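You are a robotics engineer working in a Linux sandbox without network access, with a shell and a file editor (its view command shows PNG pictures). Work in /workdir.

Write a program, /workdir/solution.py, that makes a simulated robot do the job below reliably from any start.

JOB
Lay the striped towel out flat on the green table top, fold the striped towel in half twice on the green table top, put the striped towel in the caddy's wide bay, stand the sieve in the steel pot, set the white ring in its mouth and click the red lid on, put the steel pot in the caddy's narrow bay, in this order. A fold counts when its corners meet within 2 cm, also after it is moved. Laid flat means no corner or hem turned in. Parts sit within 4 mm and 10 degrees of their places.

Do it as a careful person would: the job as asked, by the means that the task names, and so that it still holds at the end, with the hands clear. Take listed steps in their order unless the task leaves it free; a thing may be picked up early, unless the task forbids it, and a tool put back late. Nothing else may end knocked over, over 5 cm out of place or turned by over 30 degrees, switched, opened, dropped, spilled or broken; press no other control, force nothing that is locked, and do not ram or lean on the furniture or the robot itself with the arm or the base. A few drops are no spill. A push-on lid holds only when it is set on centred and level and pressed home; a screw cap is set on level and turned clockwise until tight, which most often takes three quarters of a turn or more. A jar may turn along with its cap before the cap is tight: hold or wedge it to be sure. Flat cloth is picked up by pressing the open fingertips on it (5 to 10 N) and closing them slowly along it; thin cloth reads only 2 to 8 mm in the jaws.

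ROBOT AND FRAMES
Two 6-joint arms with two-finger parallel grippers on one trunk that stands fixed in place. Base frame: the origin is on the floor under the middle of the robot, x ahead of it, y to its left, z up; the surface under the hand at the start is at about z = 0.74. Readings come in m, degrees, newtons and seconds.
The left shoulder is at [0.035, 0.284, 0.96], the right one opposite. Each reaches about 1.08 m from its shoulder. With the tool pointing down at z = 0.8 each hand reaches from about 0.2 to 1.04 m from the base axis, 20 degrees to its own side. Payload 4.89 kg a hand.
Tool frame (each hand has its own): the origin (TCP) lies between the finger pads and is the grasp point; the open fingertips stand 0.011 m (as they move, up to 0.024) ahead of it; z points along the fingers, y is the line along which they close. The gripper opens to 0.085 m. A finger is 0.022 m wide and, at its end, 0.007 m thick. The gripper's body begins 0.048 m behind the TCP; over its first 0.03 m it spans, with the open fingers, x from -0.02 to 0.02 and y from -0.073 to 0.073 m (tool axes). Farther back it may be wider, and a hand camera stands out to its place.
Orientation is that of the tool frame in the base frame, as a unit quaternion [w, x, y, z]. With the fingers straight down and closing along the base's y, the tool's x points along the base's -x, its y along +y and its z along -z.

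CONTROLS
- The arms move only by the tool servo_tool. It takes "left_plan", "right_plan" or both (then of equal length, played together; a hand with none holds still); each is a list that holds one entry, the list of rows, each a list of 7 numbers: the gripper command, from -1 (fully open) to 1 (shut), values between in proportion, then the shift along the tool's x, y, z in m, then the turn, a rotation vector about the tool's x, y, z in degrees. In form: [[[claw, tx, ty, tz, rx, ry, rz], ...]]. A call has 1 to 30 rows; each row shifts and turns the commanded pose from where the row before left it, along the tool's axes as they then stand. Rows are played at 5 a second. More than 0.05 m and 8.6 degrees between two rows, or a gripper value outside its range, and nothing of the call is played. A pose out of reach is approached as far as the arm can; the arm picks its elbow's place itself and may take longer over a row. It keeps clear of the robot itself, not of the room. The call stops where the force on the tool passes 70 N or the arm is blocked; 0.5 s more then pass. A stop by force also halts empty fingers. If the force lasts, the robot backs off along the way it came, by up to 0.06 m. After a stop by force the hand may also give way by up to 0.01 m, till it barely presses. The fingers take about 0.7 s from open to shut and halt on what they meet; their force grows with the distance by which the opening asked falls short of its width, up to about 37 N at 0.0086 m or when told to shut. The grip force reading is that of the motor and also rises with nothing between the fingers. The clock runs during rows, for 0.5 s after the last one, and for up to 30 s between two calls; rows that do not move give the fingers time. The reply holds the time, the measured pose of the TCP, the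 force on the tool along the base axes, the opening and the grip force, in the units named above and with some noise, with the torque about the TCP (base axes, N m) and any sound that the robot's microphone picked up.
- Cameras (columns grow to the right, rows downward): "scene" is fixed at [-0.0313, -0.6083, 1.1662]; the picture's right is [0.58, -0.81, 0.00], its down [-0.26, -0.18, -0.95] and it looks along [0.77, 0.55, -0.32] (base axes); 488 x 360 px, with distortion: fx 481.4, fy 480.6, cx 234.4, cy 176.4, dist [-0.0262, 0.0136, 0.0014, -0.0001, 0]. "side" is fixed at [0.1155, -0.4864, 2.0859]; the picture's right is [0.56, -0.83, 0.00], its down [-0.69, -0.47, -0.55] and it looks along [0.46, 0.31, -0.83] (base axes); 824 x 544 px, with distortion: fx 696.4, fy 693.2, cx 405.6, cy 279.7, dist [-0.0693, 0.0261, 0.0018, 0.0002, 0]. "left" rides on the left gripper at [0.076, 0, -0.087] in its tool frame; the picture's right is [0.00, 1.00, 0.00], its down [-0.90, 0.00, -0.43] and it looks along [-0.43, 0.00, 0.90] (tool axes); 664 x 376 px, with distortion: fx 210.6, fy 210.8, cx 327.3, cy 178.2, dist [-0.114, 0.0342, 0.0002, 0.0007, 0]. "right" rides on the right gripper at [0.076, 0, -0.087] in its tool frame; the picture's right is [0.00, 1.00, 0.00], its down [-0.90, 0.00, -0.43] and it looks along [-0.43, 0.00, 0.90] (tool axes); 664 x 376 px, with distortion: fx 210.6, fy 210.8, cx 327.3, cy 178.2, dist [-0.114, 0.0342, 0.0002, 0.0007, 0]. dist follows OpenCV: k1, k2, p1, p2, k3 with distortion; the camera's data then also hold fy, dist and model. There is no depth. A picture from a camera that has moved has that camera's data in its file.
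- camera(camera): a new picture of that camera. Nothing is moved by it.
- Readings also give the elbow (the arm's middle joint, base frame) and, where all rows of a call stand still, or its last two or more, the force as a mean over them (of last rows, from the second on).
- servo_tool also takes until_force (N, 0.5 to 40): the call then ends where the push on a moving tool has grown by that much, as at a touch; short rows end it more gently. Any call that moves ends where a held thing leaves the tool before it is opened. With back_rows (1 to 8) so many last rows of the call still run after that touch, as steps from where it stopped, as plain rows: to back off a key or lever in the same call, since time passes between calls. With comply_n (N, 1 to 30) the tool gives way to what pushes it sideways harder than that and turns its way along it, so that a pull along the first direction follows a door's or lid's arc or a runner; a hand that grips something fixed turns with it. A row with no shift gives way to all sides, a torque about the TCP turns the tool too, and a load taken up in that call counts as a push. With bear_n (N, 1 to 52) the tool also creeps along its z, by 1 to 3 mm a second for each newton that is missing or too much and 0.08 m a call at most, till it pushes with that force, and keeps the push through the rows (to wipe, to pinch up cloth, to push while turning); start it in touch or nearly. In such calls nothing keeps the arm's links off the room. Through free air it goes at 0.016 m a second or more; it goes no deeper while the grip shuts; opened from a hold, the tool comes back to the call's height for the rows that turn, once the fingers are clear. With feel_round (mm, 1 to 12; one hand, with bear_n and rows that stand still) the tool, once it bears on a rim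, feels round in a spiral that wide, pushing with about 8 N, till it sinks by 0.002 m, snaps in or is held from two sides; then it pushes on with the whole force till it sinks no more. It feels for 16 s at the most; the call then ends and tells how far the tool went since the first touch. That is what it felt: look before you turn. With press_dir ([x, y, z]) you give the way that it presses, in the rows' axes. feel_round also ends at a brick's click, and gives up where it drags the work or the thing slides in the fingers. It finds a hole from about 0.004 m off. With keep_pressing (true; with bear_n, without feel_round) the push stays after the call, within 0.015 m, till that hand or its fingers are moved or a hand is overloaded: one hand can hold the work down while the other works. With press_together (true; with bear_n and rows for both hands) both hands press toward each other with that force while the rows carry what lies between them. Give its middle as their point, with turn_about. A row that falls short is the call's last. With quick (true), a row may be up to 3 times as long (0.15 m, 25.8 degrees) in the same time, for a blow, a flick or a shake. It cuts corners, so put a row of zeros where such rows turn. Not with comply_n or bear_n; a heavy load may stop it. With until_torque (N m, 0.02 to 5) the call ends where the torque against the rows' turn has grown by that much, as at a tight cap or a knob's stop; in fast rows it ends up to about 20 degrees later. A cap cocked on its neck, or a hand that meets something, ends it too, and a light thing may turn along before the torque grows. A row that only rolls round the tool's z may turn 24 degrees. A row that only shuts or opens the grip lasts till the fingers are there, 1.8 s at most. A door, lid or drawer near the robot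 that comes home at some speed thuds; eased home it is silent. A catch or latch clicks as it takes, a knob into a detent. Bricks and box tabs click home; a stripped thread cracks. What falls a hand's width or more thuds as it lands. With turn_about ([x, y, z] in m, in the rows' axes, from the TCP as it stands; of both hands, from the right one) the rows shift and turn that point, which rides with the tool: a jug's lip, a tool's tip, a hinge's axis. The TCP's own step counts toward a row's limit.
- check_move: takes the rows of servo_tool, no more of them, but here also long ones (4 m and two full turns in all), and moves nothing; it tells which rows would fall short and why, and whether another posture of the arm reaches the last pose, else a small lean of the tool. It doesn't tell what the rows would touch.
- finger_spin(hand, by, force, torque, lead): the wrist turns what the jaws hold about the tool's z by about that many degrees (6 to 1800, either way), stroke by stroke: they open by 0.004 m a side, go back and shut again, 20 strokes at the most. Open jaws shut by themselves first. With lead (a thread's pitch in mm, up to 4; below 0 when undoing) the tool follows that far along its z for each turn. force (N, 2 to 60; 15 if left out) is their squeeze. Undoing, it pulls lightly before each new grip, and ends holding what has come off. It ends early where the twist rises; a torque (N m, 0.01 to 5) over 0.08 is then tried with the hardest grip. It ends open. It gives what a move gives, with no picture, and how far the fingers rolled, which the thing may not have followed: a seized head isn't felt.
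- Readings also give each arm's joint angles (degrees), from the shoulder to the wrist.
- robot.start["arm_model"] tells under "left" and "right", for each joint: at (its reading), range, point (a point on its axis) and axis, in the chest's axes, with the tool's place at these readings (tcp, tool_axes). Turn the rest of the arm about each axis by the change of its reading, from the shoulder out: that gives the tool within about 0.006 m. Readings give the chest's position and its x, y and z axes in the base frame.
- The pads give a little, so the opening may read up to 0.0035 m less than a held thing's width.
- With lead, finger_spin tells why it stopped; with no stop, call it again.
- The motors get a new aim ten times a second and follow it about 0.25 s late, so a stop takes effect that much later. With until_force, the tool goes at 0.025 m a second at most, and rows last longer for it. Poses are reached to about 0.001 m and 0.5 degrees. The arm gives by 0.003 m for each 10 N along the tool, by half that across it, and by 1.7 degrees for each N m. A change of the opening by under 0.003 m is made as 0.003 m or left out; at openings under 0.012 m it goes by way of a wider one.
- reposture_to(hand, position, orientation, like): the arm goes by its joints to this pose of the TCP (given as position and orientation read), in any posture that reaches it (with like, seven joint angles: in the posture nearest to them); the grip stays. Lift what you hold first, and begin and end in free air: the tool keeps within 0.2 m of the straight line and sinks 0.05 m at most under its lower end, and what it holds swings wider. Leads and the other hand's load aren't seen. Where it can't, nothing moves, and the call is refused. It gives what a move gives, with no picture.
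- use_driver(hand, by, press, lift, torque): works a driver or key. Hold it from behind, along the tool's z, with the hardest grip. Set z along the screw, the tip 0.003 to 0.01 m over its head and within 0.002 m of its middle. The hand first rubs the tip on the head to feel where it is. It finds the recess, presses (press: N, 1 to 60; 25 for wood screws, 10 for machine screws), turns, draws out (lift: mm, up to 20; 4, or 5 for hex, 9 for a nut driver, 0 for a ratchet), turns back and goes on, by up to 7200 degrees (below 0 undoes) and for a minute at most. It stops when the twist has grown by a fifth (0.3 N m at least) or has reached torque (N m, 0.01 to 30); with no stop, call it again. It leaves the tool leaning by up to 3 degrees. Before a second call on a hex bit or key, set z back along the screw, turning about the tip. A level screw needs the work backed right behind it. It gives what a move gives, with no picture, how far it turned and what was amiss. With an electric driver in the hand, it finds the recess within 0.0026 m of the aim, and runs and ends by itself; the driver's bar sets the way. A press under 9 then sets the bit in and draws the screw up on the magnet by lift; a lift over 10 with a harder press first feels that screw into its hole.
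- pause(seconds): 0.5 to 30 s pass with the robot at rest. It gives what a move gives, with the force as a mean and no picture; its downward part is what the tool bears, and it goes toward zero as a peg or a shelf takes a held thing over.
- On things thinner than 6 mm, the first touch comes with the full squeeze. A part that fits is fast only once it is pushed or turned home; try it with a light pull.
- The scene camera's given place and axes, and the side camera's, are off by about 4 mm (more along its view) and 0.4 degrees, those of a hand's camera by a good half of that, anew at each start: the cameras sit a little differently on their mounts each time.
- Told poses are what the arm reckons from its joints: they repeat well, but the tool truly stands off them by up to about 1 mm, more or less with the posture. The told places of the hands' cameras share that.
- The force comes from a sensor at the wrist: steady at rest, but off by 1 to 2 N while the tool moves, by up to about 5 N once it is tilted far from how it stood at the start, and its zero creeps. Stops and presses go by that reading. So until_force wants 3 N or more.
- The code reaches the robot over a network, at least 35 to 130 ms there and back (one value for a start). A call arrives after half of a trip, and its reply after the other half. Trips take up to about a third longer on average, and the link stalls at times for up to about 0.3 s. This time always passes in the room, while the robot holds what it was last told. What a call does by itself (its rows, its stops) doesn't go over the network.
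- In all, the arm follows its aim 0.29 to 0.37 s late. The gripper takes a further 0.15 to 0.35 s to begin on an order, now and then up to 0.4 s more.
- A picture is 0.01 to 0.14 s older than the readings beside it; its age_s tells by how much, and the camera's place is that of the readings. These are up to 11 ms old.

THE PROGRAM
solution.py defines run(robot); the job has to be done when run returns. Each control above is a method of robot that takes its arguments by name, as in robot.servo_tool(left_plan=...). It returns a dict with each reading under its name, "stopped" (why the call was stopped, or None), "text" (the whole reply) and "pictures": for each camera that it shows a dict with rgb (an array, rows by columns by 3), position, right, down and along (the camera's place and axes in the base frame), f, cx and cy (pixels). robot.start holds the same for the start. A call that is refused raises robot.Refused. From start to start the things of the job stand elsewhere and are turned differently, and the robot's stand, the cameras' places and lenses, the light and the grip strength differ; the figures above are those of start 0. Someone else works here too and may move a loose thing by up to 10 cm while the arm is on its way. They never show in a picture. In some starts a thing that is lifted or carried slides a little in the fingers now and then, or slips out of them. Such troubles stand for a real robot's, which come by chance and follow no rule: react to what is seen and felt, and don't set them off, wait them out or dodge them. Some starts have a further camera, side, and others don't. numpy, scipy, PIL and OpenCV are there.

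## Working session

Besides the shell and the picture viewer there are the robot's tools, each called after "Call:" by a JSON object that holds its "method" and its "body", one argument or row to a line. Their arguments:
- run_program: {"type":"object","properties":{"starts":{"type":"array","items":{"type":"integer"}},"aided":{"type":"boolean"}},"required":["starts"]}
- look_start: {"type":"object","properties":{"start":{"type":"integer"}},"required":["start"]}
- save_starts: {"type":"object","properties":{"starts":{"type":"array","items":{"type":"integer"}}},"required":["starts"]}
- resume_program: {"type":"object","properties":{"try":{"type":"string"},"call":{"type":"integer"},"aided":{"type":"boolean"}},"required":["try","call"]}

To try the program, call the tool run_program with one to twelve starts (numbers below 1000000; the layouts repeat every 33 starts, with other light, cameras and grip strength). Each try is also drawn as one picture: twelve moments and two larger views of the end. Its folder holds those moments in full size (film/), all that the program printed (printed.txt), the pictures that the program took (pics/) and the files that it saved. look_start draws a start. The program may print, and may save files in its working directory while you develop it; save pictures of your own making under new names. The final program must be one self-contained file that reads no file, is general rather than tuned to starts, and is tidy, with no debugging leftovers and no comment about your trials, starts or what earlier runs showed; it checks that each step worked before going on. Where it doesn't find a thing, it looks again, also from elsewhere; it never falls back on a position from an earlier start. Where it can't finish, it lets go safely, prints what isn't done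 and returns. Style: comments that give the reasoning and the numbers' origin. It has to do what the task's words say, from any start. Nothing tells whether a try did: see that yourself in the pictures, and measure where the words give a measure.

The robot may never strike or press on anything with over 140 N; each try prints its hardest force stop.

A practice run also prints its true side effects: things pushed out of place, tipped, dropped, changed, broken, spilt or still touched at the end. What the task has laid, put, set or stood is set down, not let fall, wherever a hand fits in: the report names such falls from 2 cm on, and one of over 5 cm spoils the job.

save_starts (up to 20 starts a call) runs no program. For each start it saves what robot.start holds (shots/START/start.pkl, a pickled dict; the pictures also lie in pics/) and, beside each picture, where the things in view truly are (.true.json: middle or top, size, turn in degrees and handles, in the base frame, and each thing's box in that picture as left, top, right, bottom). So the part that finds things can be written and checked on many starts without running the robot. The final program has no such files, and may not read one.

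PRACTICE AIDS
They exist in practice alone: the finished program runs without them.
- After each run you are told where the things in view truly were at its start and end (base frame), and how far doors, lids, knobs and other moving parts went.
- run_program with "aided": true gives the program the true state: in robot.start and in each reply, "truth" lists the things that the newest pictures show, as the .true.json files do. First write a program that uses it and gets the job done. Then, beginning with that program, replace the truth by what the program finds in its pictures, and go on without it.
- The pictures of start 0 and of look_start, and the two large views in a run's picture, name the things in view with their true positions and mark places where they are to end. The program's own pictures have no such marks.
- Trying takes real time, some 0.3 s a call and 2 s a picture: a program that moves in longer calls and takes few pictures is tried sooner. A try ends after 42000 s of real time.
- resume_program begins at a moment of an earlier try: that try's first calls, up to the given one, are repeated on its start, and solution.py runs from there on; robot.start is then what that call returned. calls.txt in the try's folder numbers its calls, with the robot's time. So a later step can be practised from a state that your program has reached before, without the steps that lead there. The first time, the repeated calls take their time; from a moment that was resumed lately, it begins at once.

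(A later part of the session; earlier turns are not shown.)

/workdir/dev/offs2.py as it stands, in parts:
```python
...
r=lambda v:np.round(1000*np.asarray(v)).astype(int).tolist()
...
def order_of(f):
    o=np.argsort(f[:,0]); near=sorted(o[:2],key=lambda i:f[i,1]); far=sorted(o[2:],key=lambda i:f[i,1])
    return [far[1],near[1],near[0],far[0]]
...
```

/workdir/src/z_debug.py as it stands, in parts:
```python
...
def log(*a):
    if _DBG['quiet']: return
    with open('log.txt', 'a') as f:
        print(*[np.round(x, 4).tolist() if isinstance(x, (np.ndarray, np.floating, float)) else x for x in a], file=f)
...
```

Call:
{"method": "run_program", "body": {
  "starts": [232,233,245,250,254,255,256,258,259,260,261,263],
  "aided": true
}}

```text
start 232: the program ran to its end; ended at 607 s after 321 calls; force stops 0; side effects: none; picture: runs/026_start232/film.png
truly, at the start (base frame, m): striped towel middle [0.885, 0.292, 0.76], its own corners [[0.782, 0.235, 0.761], [0.839, 0.297, 0.741], [0.993, 0.381, 0.741], [0.931, 0.208, 0.741]], 22% lying open; green table top top [0.875, 0.2, 0.74], turned -90.0 degrees; caddy's wide bay top [0.905, -0.163, 0.745], turned -90.0 degrees; steel pot middle [0.725, -0.175, 0.768], turned 165.0 degrees; brass sieve middle [0.653, -0.161, 0.764], turned 76.0 degrees; splash ring middle [0.721, -0.248, 0.747], turned -175.0 degrees; washer lid middle [0.679, -0.323, 0.75], turned 89.0 degrees; caddy's narrow bay top [0.905, -0.29, 0.745], turned -90.0 degrees
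truly, at the end (base frame, m): striped towel middle [0.901, -0.153, 0.749], its own corners [[0.802, -0.094, 0.757], [0.802, -0.094, 0.755], [0.797, -0.09, 0.755], [0.798, -0.094, 0.751]], 27% lying open; green table top top [0.875, 0.2, 0.74], turned -90.0 degrees; caddy's wide bay top [0.905, -0.163, 0.745], turned -90.0 degrees; steel pot middle [0.719, -0.176, 0.768], turned 167.0 degrees; brass sieve middle [0.653, -0.161, 0.764], turned 76.0 degrees; splash ring middle [0.721, -0.248, 0.747], turned -175.0 degrees; washer lid middle [0.679, -0.323, 0.75], turned 89.0 degrees; caddy's narrow bay top [0.905, -0.29, 0.745], turned -90.0 degrees; folded yellow t-shirt middle [0.808, 0.598, 0.77], turned -89.0 degrees; folded yellow t-shirt middle [0.803, 0.602, 0.75], turned -91.0 degrees; wooden caddy middle [0.905, -0.2, 0.756], turned -90.0 degrees; door lever middle [0.489, 0.822, 1.021], turned to -0.0 degrees (shut 0.0, open 40.0)
truly, parts that move: door lever turns from 0 (shut) to 40 (open) degrees: -0 at the start, -0 to -0 on the way, -0 at the end
Stopped, as trials over. Not done: folding the towel and putting it in the wide bay; putting the pot together; putting the pot in the narrow bay

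start 233: the program ran to its end; ended at 271 s after 147 calls; force stops 0; side effects: none; picture: runs/026_start233/film.png
truly, at the start (base frame, m): striped towel middle [0.968, 0.261, 0.76], its own corners [[0.838, 0.206, 0.758], [0.927, 0.228, 0.741], [1.053, 0.365, 0.741], [1.004, 0.356, 0.741]], 20% lying open; green table top top [0.875, 0.2, 0.74], turned -90.0 degrees; caddy's wide bay top [0.905, -0.163, 0.745], turned -90.0 degrees; steel pot middle [0.718, -0.111, 0.768], turned -159.0 degrees; brass sieve middle [0.667, -0.247, 0.764], turned 60.0 degrees; splash ring middle [0.624, -0.069, 0.747], turned -14.0 degrees; washer lid middle [0.669, -0.331, 0.75], turned 28.0 degrees; caddy's narrow bay top [0.905, -0.29, 0.745], turned -90.0 degrees
truly, at the end (base frame, m): striped towel middle [0.89, -0.166, 0.749], its own corners [[0.788, -0.232, 0.746], [0.781, -0.214, 0.755], [0.787, -0.221, 0.753], [0.793, -0.227, 0.752]], 26% lying open; green table top top [0.875, 0.2, 0.74], turned -90.0 degrees; caddy's wide bay top [0.905, -0.163, 0.745], turned -90.0 degrees; steel pot middle [0.718, -0.111, 0.768], turned -159.0 degrees; brass sieve middle [0.667, -0.247, 0.764], turned 60.0 degrees; splash ring middle [0.624, -0.069, 0.747], turned -14.0 degrees; washer lid middle [0.669, -0.331, 0.75], turned 28.0 degrees; caddy's narrow bay top [0.905, -0.29, 0.745], turned -90.0 degrees; folded yellow t-shirt middle [0.808, 0.598, 0.77], turned -89.0 degrees; folded yellow t-shirt middle [0.803, 0.602, 0.75], turned -91.0 degrees; wooden caddy middle [0.905, -0.2, 0.756], turned -90.0 degrees
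Stopped, as trials over. Not done: folding the towel and putting it in the wide bay; putting the pot together; putting the pot in the narrow bay

start 245: the program ran to its end; ended at 301 s after 174 calls; force stops 0; side effects: none; picture: runs/026_start245/film.png
truly, at the start (base frame, m): striped towel middle [0.906, 0.208, 0.758], its own corners [[0.772, 0.193, 0.773], [0.868, 0.216, 0.741], [1.013, 0.286, 0.741], [0.92, 0.109, 0.741]], 25% lying open; green table top top [0.875, 0.2, 0.74], turned -90.0 degrees; caddy's wide bay top [0.905, -0.163, 0.745], turned -90.0 degrees; steel pot middle [0.653, -0.066, 0.768], turned 9.0 degrees; brass sieve middle [0.659, -0.139, 0.764], turned 169.0 degrees; splash ring middle [0.731, -0.073, 0.747], turned 84.0 degrees; washer lid middle [0.684, -0.224, 0.75], turned -122.0 degrees; caddy's narrow bay top [0.905, -0.29, 0.745], turned -90.0 degrees; folded yellow t-shirt middle [0.808, 0.598, 0.77], turned -89.0 degrees; folded yellow t-shirt middle [0.803, 0.602, 0.75], turned -91.0 degrees
truly, at the end (base frame, m): striped towel middle [0.899, -0.166, 0.749], its own corners [[0.794, -0.233, 0.746], [0.795, -0.227, 0.748], [0.799, -0.227, 0.753], [0.806, -0.226, 0.754]], 26% lying open; green table top top [0.875, 0.2, 0.74], turned -90.0 degrees; caddy's wide bay top [0.905, -0.163, 0.745], turned -90.0 degrees; steel pot middle [0.653, -0.066, 0.768], turned 9.0 degrees; brass sieve middle [0.659, -0.139, 0.764], turned 169.0 degrees; splash ring middle [0.731, -0.073, 0.747], turned 84.0 degrees; washer lid middle [0.684, -0.224, 0.75], turned -122.0 degrees; caddy's narrow bay top [0.905, -0.29, 0.745], turned -90.0 degrees; folded yellow t-shirt middle [0.808, 0.598, 0.77],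 turned -89.0 degrees; folded yellow t-shirt middle [0.803, 0.602, 0.75], turned -91.0 degrees; wooden caddy middle [0.905, -0.2, 0.756], turned -90.0 degrees; door lever middle [0.489, 0.822, 1.021], turned to -0.0 degrees (shut 0.0, open 40.0)
truly, parts that move: door lever turns from 0 (shut) to 40 (open) degrees: -0 at the start, -0 to -0 on the way, -0 at the end
Stopped, as trials over. Not done: folding the towel and putting it in the wide bay; putting the pot together; putting the pot in the narrow bay

start 250: the program ran to its end; ended at 454 s after 242 calls; force stops 0; side effects: none; picture: runs/026_start250/film.png
truly, at the start (base frame, m): striped towel middle [0.912, 0.129, 0.76], its own corners [[0.805, 0.078, 0.76], [0.864, 0.156, 0.741], [1.026, 0.213, 0.741], [0.962, 0.033, 0.741]], 23% lying open; caddy's wide bay top [0.955, -0.213, 0.745], turned -90.0 degrees; steel pot middle [0.73, -0.153, 0.768], turned 56.0 degrees; brass sieve middle [0.706, -0.264, 0.764], turned -107.0 degrees; splash ring middle [0.771, -0.26, 0.747], turned 179.0 degrees; washer lid middle [0.735, -0.356, 0.75], turned -16.0 degrees; caddy's narrow bay top [0.955, -0.34, 0.745], turned -90.0 degrees
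truly, at the end (base frame, m): striped towel middle [0.95, -0.218, 0.75], its own corners [[0.846, -0.162, 0.751], [0.85, -0.157, 0.746], [0.853, -0.157, 0.751], [0.852, -0.153, 0.748]], 26% lying open; green table top top [0.925, 0.15, 0.74], turned -90.0 degrees; caddy's wide bay top [0.955, -0.213, 0.745], turned -90.0 degrees; steel pot middle [0.73, -0.153, 0.768], turned 56.0 degrees; brass sieve middle [0.706, -0.264, 0.764], turned -107.0 degrees; splash ring middle [0.771, -0.26, 0.747], turned 179.0 degrees; washer lid middle [0.735, -0.356, 0.75], turned -16.0 degrees; caddy's narrow bay top [0.955, -0.34, 0.745], turned -90.0 degrees; door lever middle [0.539, 0.772, 1.021], turned to -0.0 degrees (shut 0.0, open 40.0); folded yellow t-shirt middle [0.858, 0.548, 0.77], turned -89.0 degrees; folded yellow t-shirt middle [0.853, 0.552, 0.75], turned -91.0 degrees; wooden caddy middle [0.955, -0.25, 0.756], turned -90.0 degrees
truly, parts that move: door lever turns from 0 (shut) to 40 (open) degrees: -0 at the start, -0 to -0 on the way, -0 at the end
Stopped, as trials over. Not done: folding the towel and putting it in the wide bay; putting the pot together; putting the pot in the narrow bay

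start 254: the program ran to its end; ended at 308 s after 168 calls; force stops 0; side effects: none; picture: runs/026_start254/film.png
truly, at the start (base frame, m): striped towel middle [0.906, 0.158, 0.758], its own corners [[0.771, 0.143, 0.773], [0.868, 0.166, 0.741], [1.013, 0.236, 0.741], [0.919, 0.059, 0.741]], 25% lying open; green table top top [0.875, 0.15, 0.74], turned -90.0 degrees; caddy's wide bay top [0.905, -0.213, 0.745], turned -90.0 degrees; steel pot middle [0.729, -0.135, 0.768], turned 160.0 degrees; brass sieve middle [0.645, -0.119, 0.764], turned 64.0 degrees; splash ring middle [0.666, -0.21, 0.747], turned -167.0 degrees; washer lid middle [0.71, -0.356, 0.75], turned -158.0 degrees; caddy's narrow bay top [0.905, -0.34, 0.745], turned -90.0 degrees
truly, at the end (base frame, m): striped towel middle [0.895, -0.208, 0.749], its own corners [[0.798, -0.146, 0.752], [0.792, -0.151, 0.749], [0.787, -0.152, 0.748], [0.791, -0.145, 0.746]], 26% lying open; green table top top [0.875, 0.15, 0.74], turned -90.0 degrees; caddy's wide bay top [0.905, -0.213, 0.745], turned -90.0 degrees; steel pot middle [0.729, -0.135, 0.768], turned 160.0 degrees; brass sieve middle [0.645, -0.119, 0.764], turned 64.0 degrees; splash ring middle [0.666, -0.21, 0.747], turned -167.0 degrees; washer lid middle [0.71, -0.356, 0.75], turned -158.0 degrees; caddy's narrow bay top [0.905, -0.34, 0.745], turned -90.0 degrees; folded yellow t-shirt middle [0.808, 0.548, 0.77], turned -89.0 degrees; folded yellow t-shirt middle [0.803, 0.552, 0.75], turned -91.0 degrees; door lever middle [0.489, 0.772, 1.021], turned to -0.0 degrees (shut 0.0, open 40.0); wooden caddy middle [0.905, -0.25, 0.756], turned -90.0 degrees
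truly, parts that move: door lever turns from 0 (shut) to 40 (open) degrees: -0 at the start, -0 to -0 on the way, -0 at the end
Stopped, as trials over. Not done: folding the towel and putting it in the wide bay; putting the pot together; putting the pot in the narrow bay

start 255: the program ran to its end; ended at 566 s after 279 calls; force stops 0; side effects: none; picture: runs/026_start255/film.png
truly, at the start (base frame, m): striped towel middle [0.906, 0.158, 0.758], its own corners [[0.771, 0.143, 0.773], [0.868, 0.166, 0.741], [1.013, 0.236, 0.741], [0.919, 0.059, 0.741]], 25% lying open; green table top top [0.875, 0.15, 0.74], turned -90.0 degrees; caddy's wide bay top [0.905, -0.213, 0.745], turned -90.0 degrees; steel pot middle [0.714, -0.181, 0.768], turned 10.0 degrees; brass sieve middle [0.649, -0.139, 0.764], turned 173.0 degrees; splash ring middle [0.658, -0.285, 0.747], turned 116.0 degrees; washer lid middle [0.689, -0.373, 0.75], turned 121.0 degrees; caddy's narrow bay top [0.905, -0.34, 0.745], turned -90.0 degrees; wooden caddy middle [0.905, -0.25, 0.756], turned -90.0 degrees
truly, at the end (base frame, m): striped towel middle [0.9, -0.212, 0.75], its own corners [[0.798, -0.147, 0.755], [0.793, -0.155, 0.753], [0.797, -0.158, 0.747], [0.803, -0.147, 0.746]], 26% lying open; green table top top [0.875, 0.15, 0.74], turned -90.0 degrees; caddy's wide bay top [0.905, -0.213, 0.745], turned -90.0 degrees; steel pot middle [0.714, -0.181, 0.768], turned 10.0 degrees; brass sieve middle [0.649, -0.139, 0.764], turned 173.0 degrees; splash ring middle [0.658, -0.285, 0.747], turned 116.0 degrees; washer lid middle [0.689, -0.373, 0.75], turned 121.0 degrees; caddy's narrow bay top [0.905, -0.34, 0.745], turned -90.0 degrees;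 folded yellow t-shirt middle [0.808, 0.548, 0.77], turned -89.0 degrees; folded yellow t-shirt middle [0.803, 0.552, 0.75], turned -91.0 degrees; door lever middle [0.489, 0.772, 1.021], turned to -0.0 degrees (shut 0.0, open 40.0); wooden caddy middle [0.905, -0.25, 0.756], turned -90.0 degrees
truly, parts that move: door lever turns from 0 (shut) to 40 (open) degrees: -0 at the start, -0 to -0 on the way, -0 at the end
Stopped, as trials over. Not done: folding the towel and putting it in the wide bay; putting the pot together; putting the pot in the narrow bay

start 256: the program ran to its end; ended at 296 s after 163 calls; force stops 0; side effects: none; picture: runs/026_start256/film.png
truly, at the start (base frame, m): striped towel middle [0.846, 0.164, 0.759], its own corners [[0.732, 0.126, 0.742], [0.803, 0.188, 0.741], [0.953, 0.232, 0.741], [0.885, 0.073, 0.741]], 22% lying open; green table top top [0.875, 0.15, 0.74], turned -90.0 degrees; caddy's wide bay top [0.905, -0.213, 0.745], turned -90.0 degrees; steel pot middle [0.682, -0.126, 0.768], turned 142.0 degrees; brass sieve middle [0.685, -0.313, 0.764], turned -77.0 degrees; splash ring middle [0.708, -0.212, 0.747], turned -25.0 degrees; washer lid middle [0.687, -0.384, 0.75], turned -95.0 degrees; caddy's narrow bay top [0.905, -0.34, 0.745], turned -90.0 degrees
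truly, at the end (base frame, m): striped towel middle [0.899, -0.215, 0.749], its own corners [[0.792, -0.278, 0.746], [0.792, -0.278, 0.748], [0.801, -0.275, 0.75], [0.808, -0.273, 0.752]], 26% lying open; green table top top [0.875, 0.15, 0.74], turned -90.0 degrees; caddy's wide bay top [0.905, -0.212, 0.745], turned -90.0 degrees; steel pot middle [0.682, -0.126, 0.768], turned 142.0 degrees; brass sieve middle [0.685, -0.313, 0.764], turned -77.0 degrees; splash ring middle [0.708, -0.212, 0.747], turned -25.0 degrees; washer lid middle [0.687, -0.384, 0.75], turned -95.0 degrees; caddy's narrow bay top [0.905, -0.34, 0.745], turned -90.0 degrees; folded yellow t-shirt middle [0.808, 0.548, 0.77], turned -89.0 degrees; folded yellow t-shirt middle [0.803, 0.552, 0.75], turned -91.0 degrees; door lever middle [0.489, 0.772, 1.021], turned to -0.0 degrees (shut 0.0, open 40.0); wooden caddy middle [0.905, -0.25, 0.756], turned -90.0 degrees
truly, parts that move: door lever turns from 0 (shut) to 40 (open) degrees: -0 at the start, -0 to -0 on the way, -0 at the end
Stopped, as trials over. Not done: folding the towel and putting it in the wide bay; putting the pot together; putting the pot in the narrow bay

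start 258: the program ran to its end; ended at 552 s after 264 calls; force stops 0; side effects: none; picture: runs/026_start258/film.png
truly, at the start (base frame, m): striped towel middle [0.862, 0.209, 0.762], its own corners [[0.755, 0.162, 0.746], [0.822, 0.217, 0.741], [0.987, 0.282, 0.741], [0.909, 0.157, 0.761]], 19% lying open; green table top top [0.875, 0.15, 0.74], turned -90.0 degrees; caddy's wide bay top [0.905, -0.213, 0.745], turned -90.0 degrees; steel pot middle [0.715, -0.146, 0.768], turned 163.0 degrees; brass sieve middle [0.635, -0.184, 0.764], turned 153.0 degrees; splash ring middle [0.714, -0.22, 0.747], turned 173.0 degrees; washer lid middle [0.682, -0.38, 0.75], turned -115.0 degrees; caddy's narrow bay top [0.905, -0.34, 0.745], turned -90.0 degrees
truly, at the end (base frame, m): striped towel middle [0.897, -0.207, 0.749], its own corners [[0.794, -0.146, 0.754], [0.806, -0.145, 0.754], [0.792, -0.146, 0.75], [0.791, -0.147, 0.751]], 26% lying open; green table top top [0.875, 0.15, 0.74], turned -90.0 degrees; caddy's wide bay top [0.905, -0.213, 0.745], turned -90.0 degrees; steel pot middle [0.715, -0.146, 0.768], turned 163.0 degrees; brass sieve middle [0.635, -0.184, 0.764], turned 153.0 degrees; splash ring middle [0.714, -0.22, 0.747], turned 173.0 degrees; washer lid middle [0.682, -0.38, 0.75], turned -115.0 degrees; caddy's narrow bay top [0.905, -0.34, 0.745], turned -90.0 degrees; folded yellow t-shirt middle [0.808, 0.548, 0.77], turned -89.0 degrees; folded yellow t-shirt middle [0.803, 0.552, 0.75], turned -91.0 degrees; door lever middle [0.489, 0.772, 1.021], turned to -0.0 degrees (shut 0.0, open 40.0); wooden caddy middle [0.905, -0.25, 0.756], turned -90.0 degrees
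truly, parts that move: door lever turns from 0 (shut) to 40 (open) degrees: -0 at the start, -0 to -0 on the way, -0 at the end
Stopped, as trials over. Not done: folding the towel and putting it in the wide bay; putting the pot together; putting the pot in the narrow bay

start 259: the program ran to its end; ended at 266 s after 151 calls; force stops 0; side effects: none; picture: runs/026_start259/film.png
truly, at the start (base frame, m): striped towel middle [0.872, 0.18, 0.757], its own corners [[0.736, 0.118, 0.768], [0.823, 0.153, 0.741], [0.957, 0.261, 0.741], [0.924, 0.194, 0.752]], 25% lying open; green table top top [0.875, 0.15, 0.74], turned -90.0 degrees; caddy's wide bay top [0.905, -0.213, 0.745], turned -90.0 degrees; steel pot middle [0.729, -0.184, 0.768], turned 172.0 degrees; brass sieve middle [0.653, -0.191, 0.764], turned -65.0 degrees; splash ring middle [0.66, -0.266, 0.747], turned -22.0 degrees; washer lid middle [0.68, -0.353, 0.75], turned -73.0 degrees; caddy's narrow bay top [0.905, -0.34, 0.745], turned -90.0 degrees; wooden caddy middle [0.905, -0.25, 0.756], turned -90.0 degrees
truly, at the end (base frame, m): striped towel middle [0.891, -0.218, 0.748], its own corners [[0.79, -0.281, 0.749], [0.799, -0.28, 0.761], [0.789, -0.284, 0.746], [0.786, -0.278, 0.746]], 27% lying open; green table top top [0.875, 0.15, 0.74], turned -90.0 degrees; caddy's wide bay top [0.905, -0.213, 0.745], turned -90.0 degrees; steel pot middle [0.729, -0.184, 0.768], turned 172.0 degrees; brass sieve middle [0.653, -0.191, 0.764], turned -65.0 degrees; splash ring middle [0.66, -0.266, 0.747], turned -22.0 degrees; washer lid middle [0.68, -0.353, 0.75], turned -73.0 degrees; caddy's narrow bay top [0.905, -0.34, 0.745], turned -90.0 degrees; folded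 yellow t-shirt middle [0.808, 0.548, 0.77], turned -89.0 degrees; folded yellow t-shirt middle [0.803, 0.552, 0.75], turned -91.0 degrees; door lever middle [0.489, 0.772, 1.021], turned to -0.0 degrees (shut 0.0, open 40.0); wooden caddy middle [0.905, -0.25, 0.756], turned -90.0 degrees
truly, parts that move: door lever turns from 0 (shut) to 40 (open) degrees: -0 at the start, -0 to -0 on the way, -0 at the end
Stopped, as trials over. Not done: folding the towel and putting it in the wide bay; putting the pot together; putting the pot in the narrow bay

start 260: the program ran to its end; ended at 434 s after 243 calls; force stops 0; side effects: none; picture: runs/026_start260/film.png
truly, at the start (base frame, m): striped towel middle [0.906, 0.158, 0.758], its own corners [[0.771, 0.143, 0.773], [0.868, 0.166, 0.741], [1.013, 0.236, 0.741], [0.919, 0.059, 0.741]], 25% lying open; green table top top [0.875, 0.15, 0.74], turned -90.0 degrees; caddy's wide bay top [0.905, -0.213, 0.745], turned -90.0 degrees; steel pot middle [0.719, -0.123, 0.768], turned 137.0 degrees; brass sieve middle [0.723, -0.301, 0.764], turned 58.0 degrees; splash ring middle [0.625, -0.145, 0.747], turned -91.0 degrees; washer lid middle [0.634, -0.25, 0.75], turned 47.0 degrees; caddy's narrow bay top [0.905, -0.34, 0.745], turned -90.0 degrees; wooden caddy middle [0.905, -0.25, 0.756], turned -90.0 degrees
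truly, at the end (base frame, m): striped towel middle [0.895, -0.219, 0.749], its own corners [[0.793, -0.283, 0.746], [0.793, -0.283, 0.751], [0.79, -0.274, 0.751], [0.794, -0.276, 0.752]], 27% lying open; green table top top [0.875, 0.15, 0.74], turned -90.0 degrees; caddy's wide bay top [0.905, -0.213, 0.745], turned -90.0 degrees; steel pot middle [0.719, -0.123, 0.768], turned 137.0 degrees; brass sieve middle [0.723, -0.301, 0.764], turned 58.0 degrees; splash ring middle [0.625, -0.145, 0.747], turned -91.0 degrees; washer lid middle [0.634, -0.25, 0.75], turned 47.0 degrees; caddy's narrow bay top [0.905, -0.34, 0.745], turned -90.0 degrees; folded yellow t-shirt middle [0.808, 0.548, 0.77], turned -89.0 degrees; folded yellow t-shirt middle [0.803, 0.552, 0.75], turned -91.0 degrees; wooden caddy middle [0.905, -0.25, 0.756], turned -90.0 degrees
Stopped, as trials over. Not done: folding the towel and putting it in the wide bay; putting the pot together; putting the pot in the narrow bay

start 261: the program ran to its end; ended at 272 s after 144 calls; force stops 0; side effects: none; picture: runs/026_start261/film.png
truly, at the start (base frame, m): striped towel middle [0.861, 0.172, 0.761], its own corners [[0.76, 0.108, 0.755], [0.804, 0.189, 0.741], [0.954, 0.271, 0.741], [0.906, 0.094, 0.741]], 21% lying open; green table top top [0.875, 0.15, 0.74], turned -90.0 degrees; caddy's wide bay top [0.905, -0.213, 0.745], turned -90.0 degrees; steel pot middle [0.662, -0.13, 0.768], turned 10.0 degrees; brass sieve middle [0.714, -0.21, 0.764], turned 3.0 degrees; splash ring middle [0.693, -0.333, 0.747], turned 107.0 degrees; washer lid middle [0.64, -0.225, 0.75], turned -109.0 degrees; caddy's narrow bay top [0.905, -0.34, 0.745], turned -90.0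 degrees
truly, at the end (base frame, m): striped towel middle [0.891, -0.211, 0.749], its own corners [[0.792, -0.147, 0.752], [0.799, -0.152, 0.753], [0.784, -0.152, 0.747], [0.785, -0.154, 0.749]], 27% lying open; green table top top [0.875, 0.15, 0.74], turned -90.0 degrees; caddy's wide bay top [0.905, -0.213, 0.745], turned -90.0 degrees; steel pot middle [0.662, -0.13, 0.768], turned 10.0 degrees; brass sieve middle [0.714, -0.21, 0.764], turned 3.0 degrees; splash ring middle [0.693, -0.333, 0.747], turned 107.0 degrees; washer lid middle [0.64, -0.225, 0.75], turned -109.0 degrees; caddy's narrow bay top [0.905, -0.34, 0.745], turned -90.0 degrees; folded yellow t-shirt middle [0.808, 0.548, 0.77], turned -89.0 degrees; folded yellow t-shirt middle [0.803, 0.552, 0.75], turned -91.0 degrees; door lever middle [0.489, 0.772, 1.021], turned to -0.0 degrees (shut 0.0, open 40.0); wooden caddy middle [0.905, -0.25, 0.756], turned -90.0 degrees
truly, parts that move: door lever turns from 0 (shut) to 40 (open) degrees: -0 at the start, -0 to -0 on the way, -0 at the end
Stopped, as trials over. Not done: folding the towel and putting it in the wide bay; putting the pot together; putting the pot in the narrow bay

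start 263: the program ran to its end; ended at 359 s after 191 calls; force stops 0; side effects: none; picture: runs/026_start263/film.png
truly, at the start (base frame, m): striped towel middle [0.841, 0.138, 0.759], its own corners [[0.728, 0.1, 0.745], [0.8, 0.151, 0.741], [0.974, 0.224, 0.746], [0.884, 0.105, 0.744]], 23% lying open; caddy's wide bay top [0.905, -0.213, 0.745], turned -90.0 degrees; steel pot middle [0.722, -0.244, 0.768], turned -155.0 degrees; brass sieve middle [0.651, -0.293, 0.764], turned 173.0 degrees; splash ring middle [0.641, -0.186, 0.747], turned -28.0 degrees; washer lid middle [0.723, -0.368, 0.75], turned 0.0 degrees; caddy's narrow bay top [0.905, -0.34, 0.745], turned -90.0 degrees; wooden caddy middle [0.905, -0.25, 0.756], turned -90.0 degrees
truly, at the end (base frame, m): striped towel middle [0.901, -0.217, 0.749], its own corners [[0.802, -0.28, 0.75], [0.809, -0.281, 0.756], [0.797, -0.284, 0.748], [0.796, -0.278, 0.749]], 27% lying open; green table top top [0.875, 0.15, 0.74], turned -90.0 degrees; caddy's wide bay top [0.905, -0.213, 0.745], turned -90.0 degrees; steel pot middle [0.721, -0.244, 0.768], turned -155.0 degrees; brass sieve middle [0.651, -0.293, 0.764], turned 173.0 degrees; splash ring middle [0.641, -0.186, 0.747], turned -28.0 degrees; washer lid middle [0.723, -0.368, 0.75], turned 0.0 degrees; caddy's narrow bay top [0.905, -0.34, 0.745], turned -90.0 degrees; folded yellow t-shirt middle [0.808, 0.548, 0.77], turned -89.0 degrees; folded yellow t-shirt middle [0.803, 0.552, 0.75], turned -91.0 degrees; door lever middle [0.489, 0.772, 1.021], turned to -0.0 degrees (shut 0.0, open 40.0); wooden caddy middle [0.905, -0.25, 0.756], turned -90.0 degrees
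truly, parts that move: door lever turns from 0 (shut) to 40 (open) degrees: -0 at the start, -0 to -0 on the way, -0 at the end
Stopped, as trials over. Not done: folding the towel and putting it in the wide bay; putting the pot together; putting the pot in the narrow bay
```

```bash
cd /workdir
cat > dev/trials.py <<'E'
import sys,glob,re,numpy as np,ast
sys.path.insert(0,'dev')
from offs2 import order_of,r
for d in sorted(glob.glob(f'runs/{sys.argv[1]}_start*'),key=lambda d:int(d.split('start')[-1])):
    s=d.split('start')[-1]; last=None; o=None; n=0; t=0
    def offs(c):
        c=c[o]
        return [r((x-c[0])*np.array([-1,-1,1])) for x in c[1:]], r(np.linalg.norm(c[:,None]-c,axis=-1).max()), r(c[0,2]-0.74)
    for l in open(d+'/log.txt'):
        m=re.match(r'\s+TRUE (\[\[.*?\]\])',l)
        if m: last=np.array(ast.literal_eval(m[1]))
        m=re.match(r'\[(\d+)\] cam',l)
        if m: n=int(m[1])
        m=re.match(r'\[(\d+)\] t=([\d.]+)',l)
        if m: t=float(m[2])
        w=l.split()[0] if l.split() else ''
        if w=='FLAT': o=order_of(last); print(s,'FLAT',n,t)
        if w=='TRIAL': before=last.copy(); tr=l.split()[1:]; nb=n
        if w=='MISSED': print('    MISSED',n)
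        if w=='STOWED': print('    flip,lean,last',tr,f'[{nb}-{n}]',*offs(before),'->',*offs(last))
        if w=='TROUBLE': print('   ',l.strip(),t)
E
python3 dev/trials.py 026
```

```text
232 FLAT 29 64.1
232 FLAT 204 389.3
    flip,lean,last ['0', '90', '0'] [259-280] [[3, -1, 3], [-9, -1, 5], [-7, 0, 5]] 12 7 -> [[-1, -3, 3], [-16, -2, 0], [-16, -2, 2]] 16 8
    flip,lean,last ['1', '60', '0'] [280-299] [[-1, -3, 3], [-16, -2, 0], [-16, -2, 2]] 16 8 -> [[4, 5, -2], [0, 4, -3], [-2, 8, -4]] 9 6
    flip,lean,last ['1', '90', '1'] [299-320] [[4, 5, -2], [0, 4, -3], [-2, 8, -4]] 9 6 -> [[1, -4, 4], [-4, 0, 4], [-4, 0, 6]] 7 11
    TROUBLE trials over 603.9
233 FLAT 29 68.8
    flip,lean,last ['0', '90', '0'] [86-107] [[-1, 3, 1], [10, 8, 0], [4, 1, 3]] 13 2 -> [[3, 8, 0], [6, 13, 1], [-4, 1, 1]] 16 3
    flip,lean,last ['1', '60', '0'] [107-126] [[3, 8, 0], [6, 13, 1], [-4, 1, 1]] 16 3 -> [[6, -6, -1], [13, -12, -2], [4, 5, -4]] 19 5
    flip,lean,last ['0', '60', '1'] [126-146] [[6, -6, -1], [13, -12, -2], [4, 5, -4]] 19 5 -> [[6, -6, 1], [12, -13, 3], [5, 5, -6]] 21 12
    TROUBLE trials over 268.1
245 FLAT 53 97.4
    flip,lean,last ['0', '60', '0'] [110-131] [[2, -2, 2], [6, -1, 5], [8, -4, 7]] 11 1 -> [[2, -2, 2], [1, 0, 5], [3, -3, 7]] 8 1
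    flip,lean,last ['1', '90', '0'] [131-150] [[2, -2, 2], [1, 0, 5], [3, -3, 7]] 8 1 -> [[4, 1, -2], [5, 1, -6], [3, 8, -7]] 11 8
    flip,lean,last ['0', '90', '1'] [150-173] [[4, 1, -2], [5, 1, -6], [3, 8, -7]] 11 8 -> [[7, 1, -1], [11, 1, -6], [12, 7, -8]] 16 14
    TROUBLE trials over 298.7
250 FLAT 123 254.4
    flip,lean,last ['0', '90', '0'] [180-201] [[1, 2, 1], [1, -3, 2], [3, 2, 4]] 6 2 -> [[0, 1, 4], [-7, -5, 2], [-7, -1, 5]] 9 2
    flip,lean,last ['1', '60', '0'] [201-220] [[0, 1, 4], [-7, -5, 2], [-7, -1, 5]] 9 2 -> [[2, -2, -3], [-3, 10, -1], [-3, 8, -3]] 13 7
    flip,lean,last ['1', '90', '1'] [220-241] [[2, -2, -3], [-3, 10, -1], [-3, 8, -3]] 13 7 -> [[4, 5, 5], [-2, -4, 2], [-3, 0, 5]] 11 6
    TROUBLE trials over 450.9
254 FLAT 47 99.0
    flip,lean,last ['0', '60', '0'] [104-125] [[1, 1, 1], [-1, 0, 3], [1, -1, 4]] 4 1 -> [[4, 3, 1], [-2, 2, 3], [-3, -2, 3]] 9 1
    flip,lean,last ['1', '90', '0'] [125-144] [[4, 3, 1], [-2, 2, 3], [-3, -2, 3]] 9 1 -> [[5, -2, -3], [2, 0, -4], [-1, 7, -5]] 11 8
    flip,lean,last ['1', '60', '1'] [144-167] [[5, -2, -3], [2, 0, -4], [-1, 7, -5]] 11 8 -> [[4, 7, 2], [-1, 6, 3], [-7, 1, 6]] 13 6
    TROUBLE trials over 305.0
255 FLAT 55 128.3
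255 FLAT 160 356.0
    flip,lean,last ['0', '90', '0'] [217-238] [[-2, 5, 2], [6, -1, 4], [5, -2, 9]] 12 1 -> [[-1, 9, 2], [1, 5, 8], [-5, -1, 11]] 14 1
    flip,lean,last ['1', '60', '0'] [238-257] [[-1, 9, 2], [1, 5, 8], [-5, -1, 11]] 14 1 -> [[2, -7, -1], [10, -4, -8], [5, 7, -9]] 16 10
    flip,lean,last ['1', '90', '1'] [257-278] [[2, -7, -1], [10, -4, -8], [5, 7, -9]] 16 10 -> [[6, 11, 1], [10, 8, 7], [5, 0, 9]] 15 6
    TROUBLE trials over 563.4
256 FLAT 46 91.8
    flip,lean,last ['0', '60', '0'] [101-122] [[1, -1, 4], [7, -2, 7], [8, -3, 9]] 12 1 -> [[0, -2, 4], [3, -3, 7], [4, -3, 8]] 9 1
    flip,lean,last ['1', '90', '0'] [122-141] [[0, -2, 4], [3, -3, 7], [4, -3, 8]] 9 1 -> [[3, 3, -5], [8, 6, -7], [7, 7, -8]] 13 9
    flip,lean,last ['0', '90', '1'] [141-162] [[3, 3, -5], [8, 6, -7], [7, 7, -8]] 13 9 -> [[7, 2, -2], [16, 5, -4], [16, 5, -6]] 18 12
    TROUBLE trials over 293.2
258 FLAT 147 341.0
    flip,lean,last ['0', '60', '0'] [202-223] [[-3, -1, 1], [-1, -2, 3], [-5, 1, 4]] 6 4 -> [[1, -1, 2], [0, -2, 5], [-7, -1, 6]] 9 4
    flip,lean,last ['1', '90', '0'] [223-242] [[1, -1, 2], [0, -2, 5], [-7, -1, 6]] 9 4 -> [[2, -1, -2], [0, 6, -8], [-6, 9, -8]] 14 10
    flip,lean,last ['1', '60', '1'] [242-263] [[2, -1, -2], [0, 6, -8], [-6, 9, -8]] 14 10 -> [[1, 1, 1], [-2, 0, 4], [-14, -1, 4]] 15 10
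    TROUBLE trials over 549.7
259 FLAT 31 66.6
    flip,lean,last ['0', '90', '0'] [90-111] [[8, 2, 3], [12, 10, 7], [10, 2, 11]] 17 1 -> [[5, 1, 5], [6, 8, 8], [2, 1, 11]] 13 1
    flip,lean,last ['1', '60', '0'] [111-130] [[5, 1, 5], [6, 8, 8], [2, 1, 11]] 13 1 -> [[9, 1, -11], [13, -2, -14], [10, 5, -15]] 19 16
    flip,lean,last ['0', '60', '1'] [130-150] [[9, 1, -11], [13, -2, -14], [10, 5, -15]] 19 16 -> [[9, 1, -12], [13, -2, -15], [10, 4, -15]] 20 21
    TROUBLE trials over 262.3
260 FLAT 50 108.6
260 FLAT 125 223.3
    flip,lean,last ['0', '90', '0'] [182-203] [[-2, 1, 2], [-2, 0, 4], [-1, 1, 16]] 16 1 -> [[-2, 0, 2], [-9, -3, 6], [-9, -2, 13]] 16 1
    flip,lean,last ['1', '60', '0'] [203-222] [[-2, 0, 2], [-9, -3, 6], [-9, -2, 13]] 16 1 -> [[2, -1, -1], [-1, 6, -2], [0, 8, -6]] 10 7
    flip,lean,last ['0', '60', '1'] [222-242] [[2, -1, -1], [-1, 6, -2], [0, 8, -6]] 10 7 -> [[4, -2, -1], [1, 7, -1], [1, 7, -6]] 11 12
    TROUBLE trials over 431.0
261 FLAT 27 62.3
    flip,lean,last ['0', '60', '0'] [82-103] [[-1, 1, 2], [-6, -3, 7], [-7, -3, 8]] 11 2 -> [[-1, 1, 2], [-10, -4, 7], [-12, -4, 8]] 15 2
    flip,lean,last ['1', '90', '0'] [103-122] [[-1, 1, 2], [-10, -4, 7], [-12, -4, 8]] 15 2 -> [[-1, -1, -2], [-7, 9, -3], [-10, 8, -4]] 13 5
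    flip,lean,last ['1', '60', '1'] [122-143] [[-1, -1, -2], [-7, 9, -3], [-10, 8, -4]] 13 5 -> [[-1, 2, 2], [-8, -5, 5], [-15, 0, 6]] 16 7
    TROUBLE trials over 268.5
263 FLAT 72 157.7
    flip,lean,last ['0', '60', '0'] [129-150] [[2, 3, 3], [4, 5, 4], [3, 0, 4]] 8 1 -> [[4, 5, 4], [4, 7, 6], [2, 0, 5]] 10 1
    flip,lean,last ['1', '90', '0'] [150-169] [[4, 5, 4], [4, 7, 6], [2, 0, 5]] 10 1 -> [[6, -2, -6], [8, -2, -7], [1, 5, -7]] 11 11
    flip,lean,last ['0', '90', '1'] [169-190] [[6, -2, -6], [8, -2, -7], [1, 5, -7]] 11 11 -> [[7, -1, -6], [13, -3, -7], [12, 3, -8]] 15 16
    TROUBLE trials over 355.8
```

```bash
cd /workdir; python3 dev/offs2.py 026 | grep -v -e STOWED -e TURNED2 | cut -c1-200
```

```text
232.0 {'trials': [[0, 90], [1, 60], [1, 90]]}
   FLAT[29] z [10, 1, 1, 16] sides [268, 416, 259, 402] 1 [.274, .282, .4016, .4159] .0078 .0026
   F1[54] L [7, -8, -2] R [-3, -8, 7] zb [5, 1] 1 [.1374, .1389, .42, .4234] .0052 .0041
   FOLD2[95] [[-15, -11, -2], [-202, -75, 3], [-361, 42, -40]] z0 5 max 366  2 [.1622, .2427, .2867, .3094] .1013 .0078
232.1 {'trials': [[0, 90], [1, 60], [1, 90]]}
   FLAT[204] z [17, 1, 3, 10] sides [259, 412, 272, 397] 1 [.278, .2793, .4121, .4129] .0082 .002
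   F1[229] L [3, 3, 3] R [1, 1, 0] zb [10, 8] 1 [.136, .1436, .4159, .4197] .0056 .0048
   FOLD2[253] [[3, -3, 2], [-8, -5, 3], [-7, -4, 4]] z0 9 max 11  2 [.1383, .1412, .2058, .2074] .0029 .0076
233.0 {'trials': [[0, 90], [1, 60], [0, 60]]}
   FLAT[29] z [18, 1, 1, 18] sides [262, 417, 271, 409] 1 [.274, .2805, .4051, .414] .0058 .0026
   F1[54] L [-3, 0, 1] R [-10, -5, 3] zb [6, 2] 1 [.1351, .1392, .4106, .4164] .0074 .003
   FOLD2[80] [[-1, 3, 2], [8, 10, 0], [4, 1, 3]] z0 2 max 13  2 [.1385, .1385, .2068, .2102] .0041 .0045
245.0 {'trials': [[0, 60], [1, 90], [0, 90]]}
   FLAT[53] z [1, 1, 8, 1] sides [275, 412, 274, 411] 1 [.2747, .2794, .4106, .4154] .007 .0014
   F1[78] L [2, 2, 2] R [-2, 5, 2] zb [1, 1] 1 [.1374, .1411, .4137, .4197] .0055 .0011
   FOLD2[104] [[2, -1, 2], [5, 1, 5], [7, -2, 7]] z0 1 max 10  2 [.1368, .1411, .2082, .2106] .0044 .0039
250.0 {'trials': [[0, 90], [1, 60], [1, 90]]}
   FLAT[123] z [7, 1, 1, 9] sides [275, 417, 269, 407] 1 [.272, .2735, .4052, .4125] .0065 .0021
   F1[148] L [-3, 0, 7] R [3, 5, 2] zb [5, 6] 1 [.1342, .1418, .4054, .4105] .0071 .001
   FOLD2[174] [[1, 2, 2], [2, -3, 2], [3, 1, 4]] z0 2 max 5  2 [.1378, .1401, .2009, .2078] .0085 .0032
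254.0 {'trials': [[0, 60], [1, 90], [1, 60]]}
   FLAT[47] z [4, 1, 1, 4] sides [273, 413, 273, 406] 1 [.2751, .2761, .4095, .4199] .0078 .0012
   F1[72] L [0, 1, 3] R [-6, 6, 12] zb [1, 4] 1 [.1369, .1395, .4148, .4202] .0049 .0029
   FOLD2[98] [[1, 0, 2], [-1, -1, 3], [1, -2, 5]] z0 1 max 5  2 [.1382, .1412, .2064, .2081] .0034 .0039
255.0 {'trials': [[0, 90], [1, 60], [1, 90]]}
   FLAT[55] z [1, 12, 1, 20] sides [272, 407, 267, 411] 1 [.2736, .2768, .4119, .4136] .0046 .0011
   F1[80] L [-6, -1, 2] R [-10, -9, -4] zb [1, 9] 1 [.1352, .1393, .412, .4275] .008 .003
255.1 {'trials': [[0, 90], [1, 60], [1, 90]]}
   FLAT[160] z [13, 6, 6, 8] sides [268, 412, 276, 412] 1 [.2743, .281, .4123, .4128] .004 .0013
   F1[185] L [-5, -2, 2] R [-1, 0, 5] zb [1, 1] 1 [.1351, .1406, .4154, .4212] .0062 .0024
   FOLD2[211] [[-3, 4, 2], [6, 0, 4], [5, -1, 8]] z0 1 max 11  2 [.1378, .1429, .2096, .2105] .0039 .0051
256.0 {'trials': [[0, 60], [1, 90], [0, 90]]}
   FLAT[46] z [3, 1, 1, 3] sides [269, 416, 275, 412] 1 [.2746, .2771, .4128, .4164] .0042 .0027
   F1[71] L [3, 1, 5] R [-1, 4, 5] zb [1, 1] 1 [.1395, .1397, .4169, .4195] .0045 .0014
   FOLD2[95] [[1, -1, 5], [7, -2, 8], [8, -3, 10]] z0 1 max 13  2 [.1378, .14, .2098, .2109] .0047 .0042
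258.0 {'trials': [[0, 60], [1, 90], [1, 60]]}
   FLAT[147] z [6, 13, 9, 12] sides [271, 416, 269, 408] 1 [.2776, .2784, .4091, .4164] .0058 .0029
   F1[172] L [1, -2, 1] R [0, -1, 2] zb [4, 3] 1 [.1399, .1405, .4195, .4203] .0037 .0028
   FOLD2[196] [[-2, -2, 1], [0, -2, 3], [-5, 0, 5]] z0 4 max 7  2 [.1395, .1428, .208, .2101] .004 .0052
259.0 {'trials': [[0, 90], [1, 60], [0, 60]]}
   FLAT[31] z [1, 7, 9, 10] sides [275, 410, 268, 403] 1 [.2753, .2803, .4076, .4162] .0067 .0014
   F1[56] L [-2, 7, 4] R [-2, 4, 2] zb [1, 1] 1 [.1382, .1395, .4144, .4234] .0061 .0013
   FOLD2[84] [[7, 4, 3], [9, 13, 7], [9, 4, 11]] z0 1 max 17  2 [.139, .1393, .2067, .2128] .0026 .0037
260.0 {'trials': [[0, 90], [1, 60], [0, 60]]}
   FLAT[50] z [27, 1, 1, 4] sides [263, 417, 271, 395] 1 [.2748, .2798, .4053, .4193] .006 .0013
   F1[119] L [-269, 0, -17] R [-275, -9, 0] zb [18, 1] 1 [.2755, .2764, .4112, .4179] .0052 .0027
260.1 {'trials': [[0, 90], [1, 60], [0, 60]]}
   FLAT[125] z [18, 1, 1, 1] sides [269, 407, 272, 411] 1 [.2752, .279, .4063, .4177] .0051 .0012
   F1[150] L [-4, -4, 13] R [-5, 2, 13] zb [4, 1] 1 [.1376, .1407, .4127, .4204] .0073 .0037
   FOLD2[176] [[-2, 0, 2], [-1, -1, 4], [-1, -1, 16]] z0 1 max 16  2 [.1367, .1423, .2068, .2127] .0087 .0043
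261.0 {'trials': [[0, 60], [1, 90], [1, 60]]}
   FLAT[27] z [18, 1, 5, 16] sides [262, 414, 268, 404] 1 [.2749, .2796, .4071, .4127] .0063 .0004
   F1[52] L [0, 0, 2] R [1, 0, 2] zb [3, 6] 1 [.1361, .1397, .4147, .4149] .0036 .0023
   FOLD2[76] [[-1, 0, 2], [-5, -4, 7], [-7, -4, 8]] z0 2 max 11  2 [.1374, .1386, .205, .2052] .0028 .0048
263.0 {'trials': [[0, 60], [1, 90], [0, 90]]}
   FLAT[72] z [1, 1, 1, 2] sides [276, 413, 274, 404] 1 [.276, .2762, .4044, .4174] .0074 .001
   F1[97] L [-2, 1, 6] R [0, 5, 4] zb [1, 3] 1 [.138, .138, .416, .416] .0057 .005
   FOLD2[123] [[1, 2, 3], [2, 4, 4], [3, 0, 5]] z0 1 max 6  2 [.1384, .1404, .21, .2111] .0043 .0059
```

```bash
cd /workdir; for s in 232 233 245 250 254 255 256 258 259 260 261 263; do grep -B3 '^FLAT' runs/026_start$s/log.txt | grep TRUE | sed "s/.*open/$s open/"; done; python3 dev/story.py 026 | cut -c1-260
```

```text
232 open 0.97 top 0.756 d01,23,03,12,02,13 [259, 268, 416, 402, 500, 473]
232 open 0.99 top 0.757 d01,23,03,12,02,13 [272, 259, 397, 412, 492, 476]
233 open 0.99 top 0.758 d01,23,03,12,02,13 [271, 262, 409, 417, 491, 491]
245 open 1.0 top 0.748 d01,23,03,12,02,13 [274, 275, 411, 412, 500, 489]
250 open 0.99 top 0.751 d01,23,03,12,02,13 [275, 269, 417, 407, 496, 492]
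254 open 1.0 top 0.747 d01,23,03,12,02,13 [273, 273, 406, 413, 498, 487]
255 open 0.99 top 0.76 d01,23,03,12,02,13 [272, 267, 411, 407, 502, 476]
255 open 0.99 top 0.755 d01,23,03,12,02,13 [276, 268, 412, 412, 493, 495]
256 open 1.0 top 0.749 d01,23,03,12,02,13 [275, 269, 412, 416, 499, 492]
258 open 0.99 top 0.753 d01,23,03,12,02,13 [269, 271, 416, 408, 498, 488]
259 open 0.99 top 0.754 d01,23,03,12,02,13 [275, 268, 410, 403, 497, 479]
260 open 0.99 top 0.767 d01,23,03,12,02,13 [271, 263, 395, 417, 493, 478]
260 open 0.99 top 0.758 d01,23,03,12,02,13 [272, 269, 411, 407, 494, 487]
261 open 0.98 top 0.758 d01,23,03,12,02,13 [268, 262, 414, 404, 492, 482]
263 open 0.99 top 0.749 d01,23,03,12,02,13 [276, 274, 413, 404, 496, 488]
232 H p BLOCK 
     FLAT[28]@64 e F1[53][11, 11] T e e slip FOLD2[94](366) H BLOCK H BLOCK p p BLOCK H BLOCK f e f e 
     FLAT[203]@389 e F1[228][1, 5] T e FOLD2[252](11) TURNED2[258](12) e STOWED[279](16)True e STOWED[298](9)True e STOWED[319](7)True TROUBLE trials over@604
233 H p BLOCK 
     FLAT[28]@69 e F1[53][12, 3] T e FOLD2[79](13) TURNED2[85](13) e STOWED[106](16)True e STOWED[125](19)True e STOWED[145](21)True TROUBLE trials over@268
245 H p BLOCK f e 
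     FLAT[52]@97 e F1[77][6, 3] T e FOLD2[103](10) TURNED2[109](11) e STOWED[130](8)True e STOWED[149](11)True e STOWED[172](16)True TROUBLE trials over@299
250 H BLOCK p BLOCK p BLOCK H slip H H p BLOCK f e f e 
     FLAT[122]@254 e F1[147][8, 6] T e FOLD2[173](5) TURNED2[179](6) e STOWED[200](9)True e STOWED[219](13)True e STOWED[240](11)True TROUBLE trials over@451
254 H p BLOCK f e 
     FLAT[46]@99 e F1[71][15, 3] T e FOLD2[97](5) TURNED2[103](4) e STOWED[124](9)True e STOWED[143](11)True e STOWED[166](13)True TROUBLE trials over@305
255 H BLOCK H p BLOCK p BLOCK 
     FLAT[54]@128 e F1[79][6, 14] H BLOCK p BLOCK p BLOCK p BLOCK p BLOCK H p BLOCK 
     FLAT[159]@356 e F1[184][5, 6] T e FOLD2[210](11) TURNED2[216](12) e STOWED[237](14)True e STOWED[256](16)True e STOWED[277](15)True TROUBLE trials over@563
256 H BLOCK p f e 
     FLAT[45]@92 e F1[70][6, 6] T e FOLD2[94](13) TURNED2[100](12) e STOWED[121](9)True e STOWED[140](13)True e STOWED[161](18)True TROUBLE trials over@293
258 H BLOCK p p H BLOCK H p BLOCK p BLOCK H p BLOCK p f e 
     FLAT[146]@341 e F1[171][2, 2] T e FOLD2[195](7) TURNED2[201](6) e STOWED[222](9)True e STOWED[241](14)True e STOWED[262](15)True TROUBLE trials over@550
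259 H p BLOCK 
     FLAT[30]@67 e F1[55][8, 5] T e FOLD2[83](17) TURNED2[89](17) e STOWED[110](13)True e STOWED[129](19)True e STOWED[149](20)True TROUBLE trials over@262
260 H p BLOCK p f p 
     FLAT[49]@109 e e e F1[118][275, 270] H 
     FLAT[124]@223 e F1[149][14, 14] T e FOLD2[175](16) TURNED2[181](16) e STOWED[202](16)True e STOWED[221](10)True e STOWED[241](11)True TROUBLE trials over@431
261 H BLOCK p 
     FLAT[26]@62 e F1[51][2, 2] T e FOLD2[75](11) TURNED2[81](11) e STOWED[102](15)True e STOWED[121](13)True e STOWED[142](16)True TROUBLE trials over@268
263 H BLOCK H p BLOCK p BLOCK f e 
     FLAT[71]@158 e F1[96][6, 6] T e FOLD2[122](6) TURNED2[128](8) e STOWED[149](10)True e STOWED[168](11)True e STOWED[189](15)True TROUBLE trials over@356
```

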